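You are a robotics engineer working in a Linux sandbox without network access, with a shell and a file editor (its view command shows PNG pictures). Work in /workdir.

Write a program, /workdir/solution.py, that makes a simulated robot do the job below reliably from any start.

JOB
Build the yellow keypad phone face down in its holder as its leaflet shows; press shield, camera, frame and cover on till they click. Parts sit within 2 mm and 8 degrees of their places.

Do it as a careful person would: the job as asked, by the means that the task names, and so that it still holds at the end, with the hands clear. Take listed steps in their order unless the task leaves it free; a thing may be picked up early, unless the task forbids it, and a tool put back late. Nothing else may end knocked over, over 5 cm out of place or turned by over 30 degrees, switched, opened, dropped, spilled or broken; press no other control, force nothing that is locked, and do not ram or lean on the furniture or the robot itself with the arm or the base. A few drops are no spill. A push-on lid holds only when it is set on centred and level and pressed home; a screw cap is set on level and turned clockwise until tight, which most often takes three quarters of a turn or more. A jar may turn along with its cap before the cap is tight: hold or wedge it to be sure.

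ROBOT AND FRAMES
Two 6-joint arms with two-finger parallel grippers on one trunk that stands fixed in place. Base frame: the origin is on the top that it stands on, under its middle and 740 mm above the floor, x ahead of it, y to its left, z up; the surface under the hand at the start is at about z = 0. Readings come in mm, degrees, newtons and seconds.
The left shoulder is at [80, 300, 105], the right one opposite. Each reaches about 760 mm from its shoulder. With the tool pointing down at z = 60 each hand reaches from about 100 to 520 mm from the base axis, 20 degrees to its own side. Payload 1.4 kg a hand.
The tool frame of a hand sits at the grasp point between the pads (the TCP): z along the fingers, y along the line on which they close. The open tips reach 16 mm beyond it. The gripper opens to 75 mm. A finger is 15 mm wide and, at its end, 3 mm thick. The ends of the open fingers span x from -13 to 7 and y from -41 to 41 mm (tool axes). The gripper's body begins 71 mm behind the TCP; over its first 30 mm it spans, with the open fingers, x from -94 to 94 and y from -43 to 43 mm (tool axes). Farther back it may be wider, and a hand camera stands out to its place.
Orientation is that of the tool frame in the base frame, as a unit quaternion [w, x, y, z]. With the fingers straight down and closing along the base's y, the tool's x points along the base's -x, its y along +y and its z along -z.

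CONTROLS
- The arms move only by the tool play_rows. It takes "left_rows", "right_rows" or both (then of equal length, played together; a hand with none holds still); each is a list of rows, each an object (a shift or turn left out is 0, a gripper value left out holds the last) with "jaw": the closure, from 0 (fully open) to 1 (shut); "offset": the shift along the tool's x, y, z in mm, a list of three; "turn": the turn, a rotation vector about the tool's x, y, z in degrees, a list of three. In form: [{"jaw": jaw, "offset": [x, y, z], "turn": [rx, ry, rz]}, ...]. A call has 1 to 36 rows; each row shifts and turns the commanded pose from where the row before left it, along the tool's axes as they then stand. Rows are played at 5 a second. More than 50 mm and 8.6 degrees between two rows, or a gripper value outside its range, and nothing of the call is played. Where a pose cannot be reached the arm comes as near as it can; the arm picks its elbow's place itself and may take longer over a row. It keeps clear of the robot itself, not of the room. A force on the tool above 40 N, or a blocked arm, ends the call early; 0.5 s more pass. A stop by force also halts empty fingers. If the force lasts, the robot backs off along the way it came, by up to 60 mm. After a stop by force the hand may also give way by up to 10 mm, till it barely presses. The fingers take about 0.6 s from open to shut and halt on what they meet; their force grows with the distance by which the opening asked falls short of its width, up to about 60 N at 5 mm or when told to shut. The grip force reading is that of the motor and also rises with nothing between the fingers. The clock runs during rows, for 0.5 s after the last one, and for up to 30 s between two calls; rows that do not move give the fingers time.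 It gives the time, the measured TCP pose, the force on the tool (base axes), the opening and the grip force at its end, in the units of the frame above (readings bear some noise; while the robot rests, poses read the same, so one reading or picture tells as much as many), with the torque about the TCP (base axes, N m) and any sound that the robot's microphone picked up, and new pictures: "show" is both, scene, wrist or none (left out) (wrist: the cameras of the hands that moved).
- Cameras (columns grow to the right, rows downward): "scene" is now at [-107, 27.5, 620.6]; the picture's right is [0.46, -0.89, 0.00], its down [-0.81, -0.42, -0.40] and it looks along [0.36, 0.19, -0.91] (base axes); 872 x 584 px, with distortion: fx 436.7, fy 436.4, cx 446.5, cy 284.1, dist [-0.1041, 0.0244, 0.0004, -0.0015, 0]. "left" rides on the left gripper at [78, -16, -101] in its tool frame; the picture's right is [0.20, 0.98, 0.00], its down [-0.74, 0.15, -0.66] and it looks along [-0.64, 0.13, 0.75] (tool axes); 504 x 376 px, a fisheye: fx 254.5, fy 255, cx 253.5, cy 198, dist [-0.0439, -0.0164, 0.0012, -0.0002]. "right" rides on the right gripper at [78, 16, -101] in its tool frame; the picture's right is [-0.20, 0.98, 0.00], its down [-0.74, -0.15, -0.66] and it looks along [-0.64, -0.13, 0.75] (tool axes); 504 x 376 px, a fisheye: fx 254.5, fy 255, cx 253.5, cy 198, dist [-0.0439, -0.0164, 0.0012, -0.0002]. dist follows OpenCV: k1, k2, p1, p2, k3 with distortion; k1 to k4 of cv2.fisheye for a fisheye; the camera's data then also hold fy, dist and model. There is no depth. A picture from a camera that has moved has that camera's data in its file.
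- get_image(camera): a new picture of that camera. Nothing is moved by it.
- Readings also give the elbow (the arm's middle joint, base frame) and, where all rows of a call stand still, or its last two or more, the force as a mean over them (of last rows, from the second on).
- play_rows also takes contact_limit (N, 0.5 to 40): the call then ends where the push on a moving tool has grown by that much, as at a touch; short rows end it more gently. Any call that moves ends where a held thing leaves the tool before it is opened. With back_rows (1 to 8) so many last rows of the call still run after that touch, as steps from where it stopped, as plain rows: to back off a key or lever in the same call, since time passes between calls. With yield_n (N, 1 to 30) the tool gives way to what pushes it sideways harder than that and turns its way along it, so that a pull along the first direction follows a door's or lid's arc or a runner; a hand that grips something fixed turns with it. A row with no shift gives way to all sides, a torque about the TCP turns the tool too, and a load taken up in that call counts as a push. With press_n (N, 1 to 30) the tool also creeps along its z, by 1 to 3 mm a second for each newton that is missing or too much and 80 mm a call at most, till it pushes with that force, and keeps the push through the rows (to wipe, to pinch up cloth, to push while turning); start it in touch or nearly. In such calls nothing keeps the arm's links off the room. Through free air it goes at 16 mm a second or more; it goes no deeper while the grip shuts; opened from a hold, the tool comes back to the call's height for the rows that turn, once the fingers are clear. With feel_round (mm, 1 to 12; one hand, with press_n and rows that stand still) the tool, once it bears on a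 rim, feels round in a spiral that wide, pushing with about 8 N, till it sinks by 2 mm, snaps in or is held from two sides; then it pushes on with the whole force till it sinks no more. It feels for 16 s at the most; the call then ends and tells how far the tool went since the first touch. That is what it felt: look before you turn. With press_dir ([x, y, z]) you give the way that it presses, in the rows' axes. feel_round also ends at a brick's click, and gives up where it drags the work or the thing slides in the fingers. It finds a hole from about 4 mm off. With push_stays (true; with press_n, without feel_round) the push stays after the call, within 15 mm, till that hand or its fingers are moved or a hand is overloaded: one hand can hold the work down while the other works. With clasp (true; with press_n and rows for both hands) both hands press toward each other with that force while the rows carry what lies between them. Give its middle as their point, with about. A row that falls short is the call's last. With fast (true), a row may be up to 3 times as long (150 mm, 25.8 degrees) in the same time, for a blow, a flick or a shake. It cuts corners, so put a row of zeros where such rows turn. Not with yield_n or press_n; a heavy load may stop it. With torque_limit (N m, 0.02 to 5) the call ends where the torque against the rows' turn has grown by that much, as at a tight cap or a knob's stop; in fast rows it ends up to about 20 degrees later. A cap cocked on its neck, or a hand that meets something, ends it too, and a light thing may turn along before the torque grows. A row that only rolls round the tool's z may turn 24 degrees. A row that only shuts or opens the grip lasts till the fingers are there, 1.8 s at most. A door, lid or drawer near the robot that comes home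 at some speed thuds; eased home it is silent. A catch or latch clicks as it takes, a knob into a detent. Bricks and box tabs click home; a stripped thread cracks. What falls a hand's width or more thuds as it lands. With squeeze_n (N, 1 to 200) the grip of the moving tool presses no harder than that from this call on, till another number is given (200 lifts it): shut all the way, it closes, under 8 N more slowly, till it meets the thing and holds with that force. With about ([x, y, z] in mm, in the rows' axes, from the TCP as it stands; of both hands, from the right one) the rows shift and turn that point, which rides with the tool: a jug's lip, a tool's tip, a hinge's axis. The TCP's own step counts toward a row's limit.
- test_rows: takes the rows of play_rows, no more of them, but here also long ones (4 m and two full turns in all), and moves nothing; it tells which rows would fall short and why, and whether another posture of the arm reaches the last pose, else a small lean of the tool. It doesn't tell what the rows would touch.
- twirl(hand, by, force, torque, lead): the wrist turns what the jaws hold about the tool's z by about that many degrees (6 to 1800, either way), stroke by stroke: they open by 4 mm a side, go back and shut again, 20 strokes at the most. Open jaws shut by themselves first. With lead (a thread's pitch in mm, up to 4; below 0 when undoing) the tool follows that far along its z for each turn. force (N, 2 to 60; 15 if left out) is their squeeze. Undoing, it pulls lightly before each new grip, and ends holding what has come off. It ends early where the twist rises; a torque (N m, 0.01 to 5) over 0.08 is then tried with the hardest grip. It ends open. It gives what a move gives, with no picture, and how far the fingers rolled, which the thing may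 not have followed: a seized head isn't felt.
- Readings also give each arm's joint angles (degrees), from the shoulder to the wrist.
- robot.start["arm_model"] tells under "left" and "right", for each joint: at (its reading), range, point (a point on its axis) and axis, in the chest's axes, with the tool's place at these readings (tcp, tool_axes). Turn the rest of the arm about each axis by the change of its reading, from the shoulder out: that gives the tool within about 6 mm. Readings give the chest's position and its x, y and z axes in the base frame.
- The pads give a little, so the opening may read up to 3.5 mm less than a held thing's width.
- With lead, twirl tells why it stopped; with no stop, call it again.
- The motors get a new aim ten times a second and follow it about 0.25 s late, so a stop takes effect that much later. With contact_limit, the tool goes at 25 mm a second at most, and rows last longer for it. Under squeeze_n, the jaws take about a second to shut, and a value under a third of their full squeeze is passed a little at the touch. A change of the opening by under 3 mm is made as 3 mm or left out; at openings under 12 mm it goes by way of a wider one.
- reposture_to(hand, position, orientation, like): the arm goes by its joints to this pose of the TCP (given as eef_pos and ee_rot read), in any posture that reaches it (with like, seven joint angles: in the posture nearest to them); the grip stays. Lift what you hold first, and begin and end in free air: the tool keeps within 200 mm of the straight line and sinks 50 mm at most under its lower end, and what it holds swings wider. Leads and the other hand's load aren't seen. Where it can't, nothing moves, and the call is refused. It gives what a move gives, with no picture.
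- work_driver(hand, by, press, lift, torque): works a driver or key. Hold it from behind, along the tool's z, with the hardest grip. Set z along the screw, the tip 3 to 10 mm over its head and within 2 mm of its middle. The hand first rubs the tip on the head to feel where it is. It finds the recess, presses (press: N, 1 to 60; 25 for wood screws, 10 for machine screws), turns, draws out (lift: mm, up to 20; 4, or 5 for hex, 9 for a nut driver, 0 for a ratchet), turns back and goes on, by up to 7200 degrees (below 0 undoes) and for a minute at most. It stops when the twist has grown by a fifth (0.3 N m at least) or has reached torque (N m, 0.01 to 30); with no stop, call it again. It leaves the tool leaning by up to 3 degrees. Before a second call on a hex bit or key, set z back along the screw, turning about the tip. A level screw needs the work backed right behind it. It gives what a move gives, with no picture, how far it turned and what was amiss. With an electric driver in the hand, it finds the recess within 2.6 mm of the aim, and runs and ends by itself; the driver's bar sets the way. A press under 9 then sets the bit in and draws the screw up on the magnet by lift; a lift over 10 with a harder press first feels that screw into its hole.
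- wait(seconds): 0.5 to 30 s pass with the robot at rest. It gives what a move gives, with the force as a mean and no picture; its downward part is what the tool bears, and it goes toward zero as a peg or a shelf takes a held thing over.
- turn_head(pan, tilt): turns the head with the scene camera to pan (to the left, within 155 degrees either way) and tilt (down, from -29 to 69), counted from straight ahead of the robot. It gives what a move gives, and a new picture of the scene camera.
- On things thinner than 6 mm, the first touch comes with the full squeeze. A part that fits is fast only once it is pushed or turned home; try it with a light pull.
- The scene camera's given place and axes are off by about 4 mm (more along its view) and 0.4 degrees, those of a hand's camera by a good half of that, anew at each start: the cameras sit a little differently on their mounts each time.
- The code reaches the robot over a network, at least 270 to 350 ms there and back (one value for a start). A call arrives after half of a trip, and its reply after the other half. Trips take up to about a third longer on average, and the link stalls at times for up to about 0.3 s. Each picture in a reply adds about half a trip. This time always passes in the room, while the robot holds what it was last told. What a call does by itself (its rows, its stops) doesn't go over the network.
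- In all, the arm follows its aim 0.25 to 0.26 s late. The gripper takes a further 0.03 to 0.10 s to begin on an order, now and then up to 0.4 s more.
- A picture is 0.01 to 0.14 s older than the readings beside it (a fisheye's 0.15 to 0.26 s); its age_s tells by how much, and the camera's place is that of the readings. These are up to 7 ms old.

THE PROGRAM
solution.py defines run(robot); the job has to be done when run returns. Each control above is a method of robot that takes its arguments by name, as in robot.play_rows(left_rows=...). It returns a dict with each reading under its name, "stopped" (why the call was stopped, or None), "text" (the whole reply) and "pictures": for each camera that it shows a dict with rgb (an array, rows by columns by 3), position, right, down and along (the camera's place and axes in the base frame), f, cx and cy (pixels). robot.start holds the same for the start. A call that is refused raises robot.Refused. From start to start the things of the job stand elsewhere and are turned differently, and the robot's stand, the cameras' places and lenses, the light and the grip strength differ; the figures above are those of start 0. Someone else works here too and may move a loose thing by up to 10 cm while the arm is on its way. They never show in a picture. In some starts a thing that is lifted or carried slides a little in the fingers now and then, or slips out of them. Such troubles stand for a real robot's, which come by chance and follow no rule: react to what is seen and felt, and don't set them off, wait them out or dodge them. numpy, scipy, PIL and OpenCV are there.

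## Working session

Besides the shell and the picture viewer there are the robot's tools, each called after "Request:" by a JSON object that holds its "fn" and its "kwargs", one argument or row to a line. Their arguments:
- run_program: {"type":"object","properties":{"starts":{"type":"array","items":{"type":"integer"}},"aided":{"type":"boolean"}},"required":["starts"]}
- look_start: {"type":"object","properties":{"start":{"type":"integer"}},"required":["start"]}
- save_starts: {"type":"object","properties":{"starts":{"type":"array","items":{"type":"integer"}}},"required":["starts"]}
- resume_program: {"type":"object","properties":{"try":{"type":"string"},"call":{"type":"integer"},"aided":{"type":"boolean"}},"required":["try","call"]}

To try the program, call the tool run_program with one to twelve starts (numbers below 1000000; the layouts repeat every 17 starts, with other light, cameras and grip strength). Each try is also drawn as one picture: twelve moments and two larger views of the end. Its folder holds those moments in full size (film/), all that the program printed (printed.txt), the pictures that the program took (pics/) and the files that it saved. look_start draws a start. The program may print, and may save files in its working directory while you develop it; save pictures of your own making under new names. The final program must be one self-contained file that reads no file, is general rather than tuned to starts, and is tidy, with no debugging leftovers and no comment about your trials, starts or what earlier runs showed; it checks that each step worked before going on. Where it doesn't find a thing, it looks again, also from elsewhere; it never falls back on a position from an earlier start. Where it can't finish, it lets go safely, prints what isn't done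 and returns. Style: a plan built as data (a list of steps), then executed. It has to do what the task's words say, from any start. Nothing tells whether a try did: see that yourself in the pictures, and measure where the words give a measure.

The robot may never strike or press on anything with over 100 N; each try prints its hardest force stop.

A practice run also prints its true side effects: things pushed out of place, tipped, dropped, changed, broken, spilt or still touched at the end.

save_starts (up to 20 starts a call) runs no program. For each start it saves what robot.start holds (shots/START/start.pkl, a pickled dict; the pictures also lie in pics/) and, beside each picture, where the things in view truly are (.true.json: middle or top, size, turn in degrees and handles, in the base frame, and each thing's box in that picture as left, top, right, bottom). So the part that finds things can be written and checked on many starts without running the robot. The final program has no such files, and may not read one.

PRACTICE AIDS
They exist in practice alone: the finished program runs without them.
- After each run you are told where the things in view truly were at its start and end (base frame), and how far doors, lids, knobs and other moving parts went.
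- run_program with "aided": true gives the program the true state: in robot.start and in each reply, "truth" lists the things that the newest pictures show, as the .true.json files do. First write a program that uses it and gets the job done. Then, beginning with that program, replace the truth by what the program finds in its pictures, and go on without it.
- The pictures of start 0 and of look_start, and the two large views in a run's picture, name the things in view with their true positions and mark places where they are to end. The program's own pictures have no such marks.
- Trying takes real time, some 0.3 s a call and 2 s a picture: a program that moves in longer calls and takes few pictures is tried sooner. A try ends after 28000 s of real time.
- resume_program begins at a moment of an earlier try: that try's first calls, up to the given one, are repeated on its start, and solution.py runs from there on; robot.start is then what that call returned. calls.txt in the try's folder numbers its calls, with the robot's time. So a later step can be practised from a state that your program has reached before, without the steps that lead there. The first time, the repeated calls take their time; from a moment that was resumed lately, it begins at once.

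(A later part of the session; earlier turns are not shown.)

```bash
cd /workdir/runs; grep -v "   see" 012_start3/lines.txt | cut -c1-190 | head -120
```

```text
[3] fingers 0.91 [-78.69 -16.94 116.16]
[4] fingers 0.91 [-78.6  -16.75 116.19]
[6] fingers 0.86 [-77.56  16.91 114.67]
[7] fingers 0.87 [-77.43  16.72 114.64]
[9] ===== shell
[9] right axis 0 spin 0 pitch 0 cost 9.59
[15]   pick err [-0.11  0.22 -0.82  0.01 -0.13  0.22]
[17]   in hand [ 0.39  0.04 -1.98  0.18 -0.27  0.19] 55.40
[18]   in hand [ 0.5   0.09 -2.12  0.12 -0.22  0.14] 55.40
[25]   lined [ 0.46  0.56  5.13  0.4  -0.25 -0.12]
[26]   down [-0.23  0.19  2.7   0.22  0.44 -0.15] [-1.6, -1.6, 3.7] []
[27]   open 59.30 [ 0.04  1.38  3.19  0.48  0.28 -0.19] []
[29] RESULT shell [-0.18 -0.32 -0.58 -0.95  0.38 -0.42] [[345.0, -130.0, 27.0], [22.0, 31.0], -90.0, 0]
[29] ===== earpiece
[29] right axis 0 spin 0 pitch 0 cost 8.38
[32]   pick err [-0.12 -0.15 -0.26 -0.06  0.15 -0.09]
[34]   in hand [-0.61  0.03 -0.52 -0.05 -0.1   0.05] 15.20
[35]   in hand [-0.55  0.22 -0.34 -0.08 -0.58  0.06] 15.20
[44]   lined [ 0.53  0.58  4.79  0.38 -0.26 -0.27]
[45]   down [ 0.11  0.35  2.92  0.28  0.16 -0.33] [-1.4, -1.8, 2.8] []
[46]   open 19.10 [-0.19  0.33  3.52  0.3   0.16 -0.34] []
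[48] RESULT earpiece [ 0.21  0.49  0.37 -0.11  0.08  0.68] [[401.0, -130.0, 25.0], [24.0, 27.0], -90.0, 0]
[48] ===== display
[48] right axis 0 spin 0 pitch 0 cost 7.89
[62]   pick err [ 0.69  0.72  2.26 -2.29  1.65 -0.13]
[64]   in hand [ 1.08  0.09  2.21 -0.04  3.38 -0.19] 41.00
[65]   in hand [ 1.37  0.18  1.88 -0.06  3.87 -0.39] 41.00
[71]   lined [-0.06  0.07  1.2   0.08 -0.39  0.1 ]
[72]   down [-0.38 -0.06 -0.11 -0.18 -0.06  0.14] [0.3, -0.7, 2.9] []
[73]   open 43.30 [-1.09  0.63  0.33 -0.18 -0.01  0.29] []
[75] RESULT display [0. 0. 0. 0. 0. 0.] [[370.0, -124.0, 28.0], [27.0, 30.0], -84.0, 0]
[75] ===== keypad
[75] right axis 0 spin 0 pitch 0 cost 7.19
[79]   pick err [ 0.43 -0.21 -0.54 -0.07  0.42  0.1 ]
[81]   in hand [ 0.59  0.05 -1.03  0.03  0.55 -0.  ] 44.50
[82]   in hand [ 0.67  0.09 -1.18 -0.06  0.43  0.09] 44.50
[86]   lined [ 1.23  0.52  6.36  0.37 -0.63  0.02]
[87]   down [ 1.23  0.55  5.31  0.03 -0.05  0.01] [-1.5, -0.9, 5.3] []
[88]   open 47.60 [ 1.46  1.49  5.69  0.19 -0.04  0.06] []
[90] RESULT keypad [-0.4   0.66  3.57 -1.47 -0.24  0.88] [[315.0, -129.0, 31.0], [27.0, 35.0], -90.0, 3]
[90] ===== board
[90] right axis 0 spin 0 pitch 10 cost 21.04
[95]   pick err [ 0.22  0.12 -0.09  0.03 -0.41 -0.04]
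[97]   in hand [ 0.43  0.03 -0.94  0.07 -0.35 -0.04] 47.20
[98]   in hand [ 0.67  0.03 -1.28  0.2  -0.43  0.  ] 47.20
[111]   lined [ 0.53  0.44  4.86 -0.2  -0.04  0.08]
[112]   down [ 0.48  0.33  4.48 -0.4   0.28  0.04] [-1.8, -0.8, 6.1] []
[113]   open 51.10 [ 0.54 -0.26  4.7  -0.37  0.23  0.  ] []
[115] RESULT board [-0.51  0.22  4.25 -0.11 -0.43  0.25] [[347.0, -129.0, 36.0], [34.0, 38.0], -90.0, 1]
[115] ===== camera
[115] right axis 0 spin 0 pitch 0 cost 8.41
[119]   pick err [ 0.5  -0.01  0.42  0.07 -0.07  0.41]
[121]   in hand [ 0.25 -0.    0.45 -0.   -0.29  0.  ] 7.80
[122]   in hand [ 0.29 -0.02  0.39 -0.   -0.32  0.02] 7.80
[126]   lined [ 0.59  0.37  4.2   0.23 -0.68 -0.1 ]
[127]   down [ 0.95 -0.11  1.83  0.25 -0.1  -0.25] [-3.5, -1.8, 1.7] []
[128]   open 12.90 [ 1.24  0.57  2.48  0.33 -0.18 -0.3 ] []
[130] RESULT camera [ 1.12  0.29  0.38 -0.06  0.19  0.74] [[399.0, -130.0, 39.0], [37.0, 41.0], -90.0, 1]
[134]   touch [ 0.67  0.58  1.09  0.38 -0.17 -0.07]
[135]   press 5 [ 0.51  0.83  0.41  0.26 -0.11  0.01] [0.4, -0.2, 5.1] lag [-0.06  1.86  0.63 -0.53  0.25 -0.02] []
[136]   press 10 [-0.04  0.38 -0.92  0.1   0.26 -0.03] [-2.7, -1.5, 9.0] lag [ 0.07  2.95  1.48 -1.31  0.6  -0.03] []
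[137]   press 15 [-1.01  0.15 -2.34  0.03  0.67 -0.06] [-0.6, 0.3, 14.1] lag [ 0.08  4.3   2.06 -1.86  0.97 -0.02] ['heard: snap']
[138]   press 20 [-1.15  0.52 -3.26 -0.06  0.92 -0.13] [1.5, 0.3, 20.1] lag [ 0.04  5.48  3.06 -2.61  1.17 -0.12] []
[139]   press 26 [-1.52  0.4  -4.46 -0.13  1.32 -0.17] [0.4, -0.3, 24.4] lag [ 0.14  6.97  3.91 -3.49  1.58 -0.01] []
[140]   eased [-1.06  1.01 -0.59  0.09  1.16 -0.2 ]
[141] RESULT camera [ 1.1   0.41  0.5  -0.24  0.13  0.94] [[394.0, -128.0, 35.0], [32.0, 37.0], -89.0, 2]
[141] ===== shield
[141] right axis 1 spin 0 pitch 0 cost 9.42
[155]   pick err [ 0.76  1.8   2.56 -3.28  1.17 -0.04]
[157]   in hand [ 1.34  0.13  2.26  0.08  2.33 -0.07] 17.60
[158]   in hand [ 1.43  0.18  2.15  0.23  2.36 -0.2 ] 17.60
[163]   lined [-0.29  0.04  2.06  0.38 -0.08 -0.21]
[164]   down [-1.16  0.16 -0.32 -0.16  0.62 -0.2 ] [-2.1, -1.2, 1.3] []
[165]   open 21.40 [-2.22 -0.51 -1.78 -0.45  1.   -0.12] []
[167] RESULT shield [ 0.61 -0.73 -1.16  0.81 -1.72  0.55] [[379.0, -138.0, 36.0], [33.0, 39.0], -89.0, 3]
[171]   touch [ 0.11 -0.17  0.56  0.09  0.03 -0.01]
[172]   press 5 [-0.26  0.38  0.01  0.14  0.11  0.06] [-0.2, -0.1, 5.9] lag [-0.03  1.92  0.74 -0.46 -0.33 -0.08] []
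[173]   press 10 [-0.82  0.81 -0.63  0.05  0.23  0.16] [-0.5, -1.0, 10.1] lag [-0.07  3.07  1.56 -0.88 -0.94 -0.09] []
[174]   press 15 [-0.87  0.81 -1.55 -0.17  0.36  0.14] [-1.5, 0.2, 14.9] lag [-0.    4.11  2.49 -1.32 -1.57 -0.17] []
[175]   press 20 [-0.8   0.74 -2.27 -0.3   0.42  0.17] [0.1, 0.3, 20.8] lag [ 0.04  5.42  3.16 -1.63 -2.07 -0.1 ] []
[176]   press 26 [-2.49 -0.21 -4.26 -1.08  0.81  0.3 ] [-2.0, 0.4, 26.4] lag [-0.16  6.59  4.06 -2.46 -3.08 -0.21] []
[177]   eased [ 0.13 -0.06  0.42 -1.08 -0.08  0.35]
[178] RESULT shield [ 0.79 -0.76 -1.75  0.89 -1.34  0.92] [[378.0, -138.0, 35.0], [32.0, 37.0], -87.0, 2]
[178] ===== motor
[178] right axis 0 spin 0 pitch 0 cost 8.29
[183]   pick err [-0.1  -0.82 -0.3   0.14  0.07  0.26]
[185]   in hand [ 0.24 -0.   -0.33  0.   -0.09 -0.01] 6.20
[186]   in hand [ 0.28  0.11 -0.38 -0.01 -0.11 -0.03] 6.20
[188]   lined [ 0.56  0.23  5.5   0.3  -0.63  0.22]
[189]   down [-0.32 -0.45 -0.23 -0.05  0.19  0.17] [-1.3, -1.2, 1.8] []
[190]   open 10.10 [-1.1  -0.83  0.29 -0.29  0.4   0.19] []
[192] RESULT motor [-0.28 -0.96 -0.56  0.63 -0.08 -1.47] [[377.0, -114.0, 37.0], [33.0, 40.0], -90.0, 8]
[192] ===== lamp
[192] right axis 0 spin 0 pitch 0 cost 8.80
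[206]   pick err [ 2.08  0.19  3.16 -1.67  6.23  0.09]
[208]   in hand [ 2.3  -0.08  2.76 -0.03  6.22  0.1 ] 6.60
[209]   in hand [ 2.64  0.14  2.67 -0.06  6.34  0.1 ] 6.60
[213]   lined [ 0.07  0.25  1.34  0.06  0.31 -0.4 ]
[214]   down [-0.03  0.   -0.74 -0.1   0.96 -0.48] [-2.1, -1.4, 2.0] []
[215]   open 11.70 [-0.36 -0.07 -0.75 -0.1   0.88 -0.39] []
[217] RESULT lamp [-0.41 -1.4  -0.5   0.51 -0.17 -0.06] [[396.0, -114.0, 35.0], [32.0, 39.0], -91.0, 16]
[217] ===== sim
[217] right axis 1 spin 0 pitch 0 cost 11.23
[225]   pick err [ 0.1   0.02  0.34 -0.19  0.09 -0.26]
[227]   in hand [-0.26  0.    0.41 -0.01  0.66  0.03] 14.00
[228]   in hand [-0.3   0.11  0.34 -0.16  0.76  0.16] 14.00
[241]   lined [ 0.39  0.42  4.18  0.28 -0.8   0.17]
[242]   down [-0.19 -0.15  0.57 -0.08 -0.1   0.08] [-0.1, -0.3, 2.3] []
[243]   open 17.90 [-0.22 -0.25  0.82 -0.19 -0.14  0.1 ] []
[245] RESULT sim [-0.07 -1.24  0.18  1.73 -0.03  0.61] [[333.0, -130.0, 36.0], [34.0, 37.0], -89.0, 5]
[245] ===== speaker
[245] right axis 1 spin 0 pitch 0 cost 10.48
[251]   pick err [ 1.08  0.37  0.52  0.23 -0.31  0.54]
[253]   in hand [ 0.55  0.06  0.34 -0.06 -1.14  0.03] 14.40
[254]   in hand [ 0.48  0.22  0.32 -0.07 -1.17  0.05] 14.40
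[256]   lined [ 0.59  0.73  6.21  0.49 -0.84 -0.21]
[257]   down [-0.53 -0.17 -0.58 -0.34  0.66 -0.72] [-1.6, -1.0, 2.0] []
[258]   open 18.30 [-0.67  0.16 -0.55 -0.37  0.7  -0.62] []
[260] RESULT speaker [-0.48 -0.47  0.25  1.43 -0.01  0.84] [[291.0, -133.0, 39.0], [36.0, 43.0], -89.0, 7]
[260] ===== frame
```

```bash
cd /workdir/dev; ls; wc -l src/*.py x_*.py; cat mk.sh
```

```text
aligned.pkl
an1.py
an2.py
an3.py
base.py
cam.py
data.py
f0.py
fingers.pkl
g1.py
g2.py
g3.py
g4.py
g5.py
g6.py
gn.py
head.py
k1.py
k2.py
k3.py
k4.py
k5.py
k6.py
kin.py
l1.py
l2.py
l3.py
l4.py
m0.py
m1.py
m2.py
m3.py
mk.sh
mont.py
mos.py
obs.pkl
old_chain.py
old_shape.py
old_vision.py
pm.py
pm_1hrack.pkl
pm_2srack.pkl
pm_3holder.pkl
pm_4display.pkl
pm_4lamp.pkl
pm_4shield.pkl
reach.py
src
t.py
t1.py
v.py
w.py
x_collect.py
x_dev.py
x_one.py
x_two.py
   12 src/0_head.py
   71 src/a_geom.py
   60 src/b_shape.py
  217 src/c_vision.py
   65 src/d_chain.py
  190 src/e_things.py
   90 src/f_map.py
  169 src/g_hand.py
   69 src/h_sight.py
  157 src/i_job.py
   84 x_collect.py
   35 x_dev.py
   39 x_one.py
   61 x_two.py
 1319 total
#!/bin/bash
cd /workdir/dev; python - "$@" <<'PY'
import glob,sys
open('../solution.py','w').write('\n\n'.join(open(f).read() for f in sorted(glob.glob('src/*.py'))+sys.argv[1:]))
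PY
python -m py_compile ../solution.py
```

```bash
cd /workdir/dev; cat src/0_head.py src/a_geom.py src/b_shape.py src/c_vision.py
```

```text
"""Builds the yellow keypad phone face down in its holder, in the order of its leaflet.

Drawn models of the parts are aligned with the cameras' pictures. A Kalman filter holds the poses of all
things together with the errors of the arms' readings, so each look also calibrates the arm that took it.
Lengths are in mm, angles in degrees and forces in N.
"""
import itertools
from dataclasses import dataclass

import cv2
import numpy as np
from scipy.spatial.transform import Rotation
# ---------------------------------------------------------------- geometry


def turn(axis, degrees):
    """Rotation matrix about a named axis or a unit vector."""
    vector = np.eye(3)["xyz".index(axis)] if isinstance(axis, str) else np.asarray(axis, float)
    return cv2.Rodrigues(vector * np.radians(degrees))[0]


def rotvec(rotation):
    """Rotation vector in degrees."""
    return Rotation.from_matrix(rotation).as_rotvec(degrees=True)


def pose(position=(0, 0, 0), rotation=None):
    matrix = np.eye(4)
    matrix[:3, 3] = position
    if rotation is not None:
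        matrix[:3, :3] = rotation
    return matrix


def flat(x, y, z, yaw=0.0):
    """A level pose."""
    return pose((x, y, z), turn("z", yaw))


def inv(matrix):
    return pose(-matrix[:3, :3].T @ matrix[:3, 3], matrix[:3, :3].T)


def carry(matrix, points):
    return np.asarray(points, float) @ matrix[:3, :3].T + matrix[:3, 3]


def nudge(step):
    """The pose of a small step: shift in mm, then rotation vector in degrees."""
    return pose(step[:3], turn(step[3:], 1.0))


def step_of(matrix):
    return np.r_[matrix[:3, 3], rotvec(matrix[:3, :3])]


def yaw_of(matrix):
    return np.degrees(np.arctan2(matrix[1, 0] - matrix[0, 1], matrix[0, 0] + matrix[1, 1]))


def tilt_of(matrix):
    return np.degrees(np.arccos(np.clip(abs(matrix[2, 2]), 0, 1)))


def wrap(degrees, period=360.0):
    return (degrees + period / 2) % period - period / 2


def upright(axes):
    """The rotation nearest to three rounded axes."""
    left, _, right = np.linalg.svd(np.array(axes, float).T)
    return left @ right


def skew(v):
    return np.array([[0, -v[2], v[1]], [v[2], 0, -v[0]], [-v[1], v[0], 0]])


def adjoint(matrix):
    """Turns a small step of a pose's frame into the same step of its parent frame."""
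    rotation = matrix[:3, :3]
    lever = skew(matrix[:3, 3]) @ rotation * np.pi / 180
    return np.block([[rotation, lever], [np.zeros((3, 3)), rotation]])
# ---------------------------------------------------------------- shapes


def box(x, y, width, length, low, high, colour, radius=0.0):
    """An upright prism over a rectangle, with rounded corners if a radius is given."""
    outline = []
    for quarter, (sx, sy) in enumerate([(1, 1), (-1, 1), (-1, -1), (1, -1)]):
        for angle in np.radians(90 * quarter + np.linspace(0, 90, 5 if radius else 1)):
            outline.append((x + sx * (width / 2 - radius) + radius * np.cos(angle),
                            y + sy * (length / 2 - radius) + radius * np.sin(angle)))
    return [(np.array(outline), low, high, colour)]


def disc(x, y, diameter, low, high, colour):
    angles = np.linspace(0, 2 * np.pi, 14, endpoint=False)
    return [(np.c_[x + diameter / 2 * np.cos(angles), y + diameter / 2 * np.sin(angles)], low, high, colour)]


def ring(outer, inner):
    """The wall between two outlines that have the same number of corners."""
    (out, low, high, colour), (hole, *_) = outer[0], inner[0]
    return [(np.r_[out, out[:1], hole[:1], hole[::-1]], low, high, colour)]


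def guides(x, y, width, length, leg_x, leg_y, thick, low, high, colour):
    """Four corner brackets round a seat."""
    prisms = []
    for sx in (-1, 1):
        for sy in (-1, 1):
            prisms += box(x + sx * (width - leg_x) / 2, y + sy * (length + thick) / 2, leg_x, thick, low, high, colour)
            prisms += box(x + sx * (width + thick) / 2, y + sy * (length - leg_y) / 2, thick, leg_y, low, high, colour)
    return prisms


def moved(prisms, x, y, z, yaw=0.0):
    spin = turn("z", yaw)[:2, :2]
    return [(outline @ spin.T + (x, y), low + z, high + z, colour) for outline, low, high, colour in prisms]


class Shape:
    """Prisms broken into coloured faces, in the order in which a view from above paints them."""

    def __init__(self, prisms, level=None):
        self.level = np.median([high for _, _, high, _ in prisms]) if level is None else level
        floors = sorted({high for outline, _, high, _ in prisms if np.ptp(outline, axis=0).min() > 20})
        faces = []
        for order, (outline, low, high, colour) in enumerate(prisms):
            top, side = colour if np.ndim(colour) == 2 else (colour, np.multiply(colour, 0.65))
            faces.append(((high, 1, order), np.c_[outline, np.full(len(outline), high)], top, (0, 0, 1)))
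            cuts = [low] + [z for z in floors if low < z < high] + [high] if high > low else []
            for z0, z1 in zip(cuts, cuts[1:]):
                for a, b in zip(outline, np.roll(outline, -1, axis=0)):
                    corners = np.array([(*a, z0), (*b, z0), (*b, z1), (*a, z1)])
                    faces.append(((z1, 0, order), corners, side, (b[1] - a[1], a[0] - b[0], 0)))
        faces.sort(key=lambda face: face[0])
        self.points = np.concatenate([face[1] for face in faces])
        self.ends = np.cumsum([0] + [len(face[1]) for face in faces])
        self.colours = [tuple(float(c) for c in face[2]) + (255.0,) for face in faces]
        self.normals = np.array([face[3] for face in faces], float)
        self.low, self.high = self.points.min(0), self.points.max(0)
# ---------------------------------------------------------------- pictures

OPPONENT = np.array([[0.22, 0.22, 0.22], [0.7, -0.7, 0.0], [0.35, 0.35, -0.7]], np.float32)
FINE = 3        # a model is painted this much finer than it is compared
TRUST = 0.1     # neighbouring cells are far from independent witnesses


class Picture:
    """One picture with its lens; `hidden` marks the pixels that show nothing of the table."""

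    def __init__(self, data, camera):
        self.camera = camera
        self.rgb = np.asarray(data["rgb"], np.float32)
        self.read = pose(data["position"], upright([data["right"], data["down"], data["along"]]))
        self.focal = np.array([data["f"], data.get("fy", data["f"])])
        self.centre = np.array([data["cx"], data["cy"]])
        self.dist = np.array(data["dist"], float)
        self.fisheye = data["model"] == "fisheye"
        self.hidden = np.zeros(self.rgb.shape[:2], np.uint8)
        if self.fisheye:
            rows, columns = np.indices(self.hidden.shape)
            self.hidden[np.hypot(columns - self.centre[0], rows - self.centre[1]) > 0.93 * self.focal[0]] = 1

    def project(self, points):
        """Pixels of points given in the camera's frame."""
        k = self.dist
        if self.fisheye:
            radius = np.hypot(points[..., 0], points[..., 1]) + 1e-9
            angle = np.minimum(np.arctan2(radius, points[..., 2]), 1.4)
            a2 = angle * angle
            bent = angle * (1 + a2 * (k[0] + a2 * (k[1] + a2 * (k[2] + a2 * k[3]))))
            return points[..., :2] * (bent / radius)[..., None] * self.focal + self.centre
        depth = np.maximum(points[..., 2], 1.0)
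        x, y = np.clip(points[..., 0] / depth, -1.6, 1.6), np.clip(points[..., 1] / depth, -1.6, 1.6)
        r2 = x * x + y * y
        bent = 1 + r2 * (k[0] + r2 * (k[1] + r2 * k[4]))
        return np.stack([x * bent + 2 * k[2] * x * y + k[3] * (r2 + 2 * x * x),
                         y * bent + k[2] * (r2 + 2 * y * y) + 2 * k[3] * x * y], -1) * self.focal + self.centre

    def outline(self, points):
        """The pixels covered by the convex hull of points given in the camera's frame."""
        hull = cv2.convexHull((points[:, :2] / np.maximum(points[:, 2:], 1.0)).astype(np.float32))[:, 0]
        edge = np.concatenate([np.linspace(a, b, 8, endpoint=False) for a, b in zip(hull, np.roll(hull, -1, 0))])
        pixels = self.project(np.c_[edge, np.ones(len(edge))])
        return cv2.fillPoly(np.zeros_like(self.hidden), [np.round(pixels * 16).astype(np.int32)], 1, shift=4)


class Sheet:
    """A rectangle of a level plane in some thing's frame, on which picture and model are compared."""

    def __init__(self, low, high, level, cell):
        self.cell, self.level = cell, level
        self.size = (np.ceil((np.subtract(high[:2], low[:2])) / cell / 4) * 4).astype(int)
        self.origin = (np.add(high[:2], low[:2]) - (self.size - 1) * cell) / 2

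    def points(self, stride, rim=0):
        """The middles of blocks of cells."""
        x, y = ((np.arange(-rim, n // stride + rim) * stride + (stride - 1) / 2) * self.cell + o
                for n, o in zip(self.size, self.origin))
        return np.stack(np.broadcast_arrays(x[None, :], y[:, None], self.level), -1)

    def sample(self, picture, thing, hidden=None):
        """The picture laid on the sheet and where it is valid; `thing` is in the camera's frame."""
        pixels = picture.project(carry(thing, self.points(4, rim=1))).astype(np.float32)
        pixels = np.ascontiguousarray(cv2.resize(pixels, None, fx=4, fy=4)[4:-4, 4:-4])
        hidden = picture.hidden if hidden is None else picture.hidden | hidden
        image = cv2.remap(picture.rgb, pixels, None, cv2.INTER_LINEAR, borderMode=cv2.BORDER_REPLICATE)
        valid = cv2.remap(1 - hidden, pixels, None, cv2.INTER_NEAREST)
        return image, valid.astype(np.float32)

    def paint(self, shape, eye, place=None):
        """The shape as seen from the eye: its colours and how much of each cell it covers."""
        place = np.eye(4) if place is None else place
        points = carry(place, shape.points)
        spots = eye[:2] + (points[:, :2] - eye[:2]) * ((eye[2] - self.level) / (eye[2] - points[:, 2:]))
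        spots = np.round((((spots - self.origin) / self.cell + 0.5) * FINE - 0.5) * 16).astype(np.int32)
        facing = np.einsum("ij,ij->i", shape.normals, carry(inv(place), eye) - shape.points[shape.ends[:-1]]) > 0
        canvas = np.zeros((self.size[1] * FINE, self.size[0] * FINE, 4), np.uint8)
        for face in np.flatnonzero(facing):
            cv2.fillPoly(canvas, [spots[shape.ends[face]:shape.ends[face + 1]]], shape.colours[face], shift=4)
        canvas = cv2.resize(canvas, tuple(self.size), interpolation=cv2.INTER_AREA).astype(np.float32)
        return canvas[..., :3], canvas[..., 3] / 255


def blur(image, sigma):
    return cv2.GaussianBlur(image, (0, 0), sigma, borderType=cv2.BORDER_REPLICATE)


def spread(image, weight, sigma):
    """Local weighted mean of an image."""
    return blur(image * weight[..., None], sigma) / (blur(weight, sigma) + 1e-4)[..., None]


def contrast(image, valid, floor=2.5):
    """Edges of brightness and colour, each scaled to the contrast around it."""
    colours = image @ OPPONENT.T
    band = spread(colours, valid, 0.8) - spread(colours, valid, 3.0)
    energy = blur((band * band).sum(-1) * valid, 3.5) / (blur(valid, 3.5) + 1e-4)
    return band * (valid / np.sqrt(energy + floor * floor))[..., None]


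def agreement(one, other):
    """Local correlation of two contrast images."""
    return blur((one * other).sum(-1), 3.0) / np.sqrt(
        blur((one * one).sum(-1), 3.0) * blur((other * other).sum(-1), 3.0) + 1e-2)


def grow(mask, cells):
    kernel = cv2.getStructuringElement(cv2.MORPH_ELLIPSE, (2 * cells + 1, 2 * cells + 1))
    return cv2.dilate(mask.astype(np.uint8), kernel).astype(bool)


def dress(colours, cover, image, valid, soft):
    """The painted model in the picture's light, before the picture's own background."""
    inside = (cover > 0.99) * valid
    gain = ((image * inside[..., None]).sum((0, 1)) + 200) / ((colours * inside[..., None]).sum((0, 1)) + 200)
    gain = np.clip(gain, gain.mean() / 1.15, gain.mean() * 1.15)
    outside = ~grow(cover > 0.01, 3) * valid
    mean = (image * outside[..., None]).sum((0, 1)) / (outside.sum() + 1e-3)
    ground = spread(image - mean, outside, 4.0) + mean
    return blur(np.minimum(colours * gain, 255) + ground * (1 - cover[..., None]), soft).astype(np.float32)


@dataclass
class Fit:
    place: np.ndarray        # the thing's pose in the camera's frame
    information: np.ndarray  # what the picture told about that pose
    match: float             # 1 where picture and model agree fully
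    seen: float              # the share of the thing's edges that is in view
    surprise: float = 0.0    # how far it lies from the guess, in standard deviations


def fit(picture, shape, guess, doubt, cell, start=None, hidden=None, window=None, backdrop=None, rounds=9):
    """Aligns a shape with the picture.

    `guess` is its pose in the camera's frame and `doubt` the covariance of that guess in its own frame.
    `backdrop` is the shape and pose of what it lies on.
    """
    low, high = (shape.low, shape.high) if window is None else window
    margin = 10 * cell + 0.8 * max(shape.high[2] - shape.level, min(shape.level - shape.low[2], 8))
    sheet = Sheet(np.subtract(low, margin), np.add(high, margin), shape.level, cell)
    blocks = sheet.points(4).reshape(-1, 3)
    thing, firm = guess if start is None else start, np.linalg.inv(doubt)
    for index in range(rounds):
        eye = inv(thing)[:3, 3]
        image, valid = sheet.sample(picture, thing, hidden)
        if index % 3 == 0 or backdrop:
            colours, cover = sheet.paint(shape, eye)
            near = grow(cover > 0.01, 3)
            soft = max(0.5, 0.9 * np.linalg.norm(eye - blocks.mean(0)) / picture.focal[0] / cell)
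            under, below = sheet.paint(backdrop[0], eye, inv(thing) @ backdrop[1]) if backdrop else (0, 0)
            model = dress(colours + under * (1 - cover[..., None]), cover + below * (1 - cover), image, valid, soft)
        seen, drawn = contrast(image, valid), contrast(model, valid)
        use = near * ~grow(valid < 0.5, 1)
        weight = use * (0.03 + np.clip(agreement(seen, drawn), 0, 1) ** 2)
        gy, gx = np.gradient(drawn, axis=(0, 1))
        error = drawn - seen
        sums = np.stack([(a * b).sum(-1) * weight for a, b in
                         ((gx, gx), (gx, gy), (gy, gy), (gx, error), (gy, error))], -1).astype(np.float32)
        sums = sums.reshape(sheet.size[1] // 4, 4, sheet.size[0] // 4, 4, 5).sum((1, 3)).reshape(-1, 5)
        keep = sums[:, 0] + sums[:, 2] > 1e-4
        sums, spots = sums[keep], blocks[keep]
        motion = np.zeros((len(spots), 3, 6))
        motion[:, :, :3] = np.eye(3)
        motion[:, :, 3:] = np.cross(np.eye(3)[None], spots[:, None]).transpose(0, 2, 1) * np.pi / 180
        slant = (spots - eye)[:, :2] / (spots - eye)[:, 2:]
        flow = (motion[:, :2] - slant[..., None] * motion[:, 2:]) / cell
        information = np.einsum("nia,nij,njb->ab", flow, sums[:, [[0, 1], [1, 2]]], flow, optimize=True) * TRUST
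        pull = np.einsum("nia,ni->a", flow, sums[:, 3:]) * TRUST
        step = np.linalg.solve(information + firm, 1.3 * pull - firm @ step_of(inv(guess) @ thing))
        thing = thing @ nudge(step)
        if index >= 3 and np.abs(flow @ step).max(initial=0) < 0.06:
            break
    if backdrop:
        bare = contrast(dress(under, below, image, valid, soft), valid)
        seen, drawn = seen - bare, drawn - bare
    power = (drawn * drawn).sum(-1) * use
    match = (agreement(seen, drawn) * power).sum() / (power.sum() + 1e-3)
    edges = np.abs(np.gradient(colours, axis=(0, 1))).sum((0, 3)).clip(0, 60)
    return Fit(thing, information, float(match), float((valid * edges).sum() / (edges.sum() + 1e-3)))


def search(picture, shape, guess, reach, yaws, cell, hidden=None, count=1):
    """Slides and turns a shape in its own plane round a guess; the best (score, pose) pairs, best first."""
    radius = np.hypot(*np.maximum(-shape.low, shape.high)[:2]) + 6 * cell
    field = Sheet(np.full(2, -reach - radius), np.full(2, reach + radius), shape.level, cell)
    image, valid = field.sample(picture, guess, hidden)
    if not valid.any():
        return []
    seen = contrast(image, valid)
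    energy = (seen * seen).sum(-1) + 0.35
    eye = inv(guess)[:3, 3]
    soft = max(0.4, 0.8 * np.linalg.norm(eye) / picture.focal[0] / cell)
    ground = np.median(image[valid > 0], 0)
    found = []
    for yaw in yaws:
        extent = np.minimum(np.abs(carry(flat(0, 0, 0, yaw), shape.points)).max(0) + 5 * cell, radius)
        patch = Sheet(-extent, extent, shape.level, cell)
        colours, cover = patch.paint(shape, eye, flat(0, 0, 0, yaw))
        near = grow(cover > 0.01, 2).astype(np.float32)
        model = blur((colours + ground * (1 - cover[..., None])).astype(np.float32), soft)
        drawn = contrast(model, np.ones_like(near)) * near[..., None]
        power = (drawn * drawn).sum(-1)
        level = np.maximum(cv2.matchTemplate(energy, power / power.sum(), cv2.TM_CCORR), 0.35)
        scores = cv2.matchTemplate(seen, drawn / power.sum(), cv2.TM_CCORR) / np.sqrt(level)
        rows, columns = np.indices(scores.shape)
        x, y = columns * cell + field.origin[0] - patch.origin[0], rows * cell + field.origin[1] - patch.origin[1]
        scores[np.maximum(np.abs(x), np.abs(y)) > reach] = -1
        for _ in range(count):
            best = np.unravel_index(scores.argmax(), scores.shape)
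            found.append((float(scores[best]), guess @ flat(x[best], y[best], 0, yaw)))
            scores[np.hypot(x - x[best], y - y[best]) < radius / 2] = -1
    distinct = []
    for score, thing in sorted(found, key=lambda pair: -pair[0]):
        if all(np.linalg.norm(thing[:3, 3] - other[:3, 3]) > radius / 2 for _, other in distinct):
            distinct.append((score, thing))
    return distinct[:count]
```

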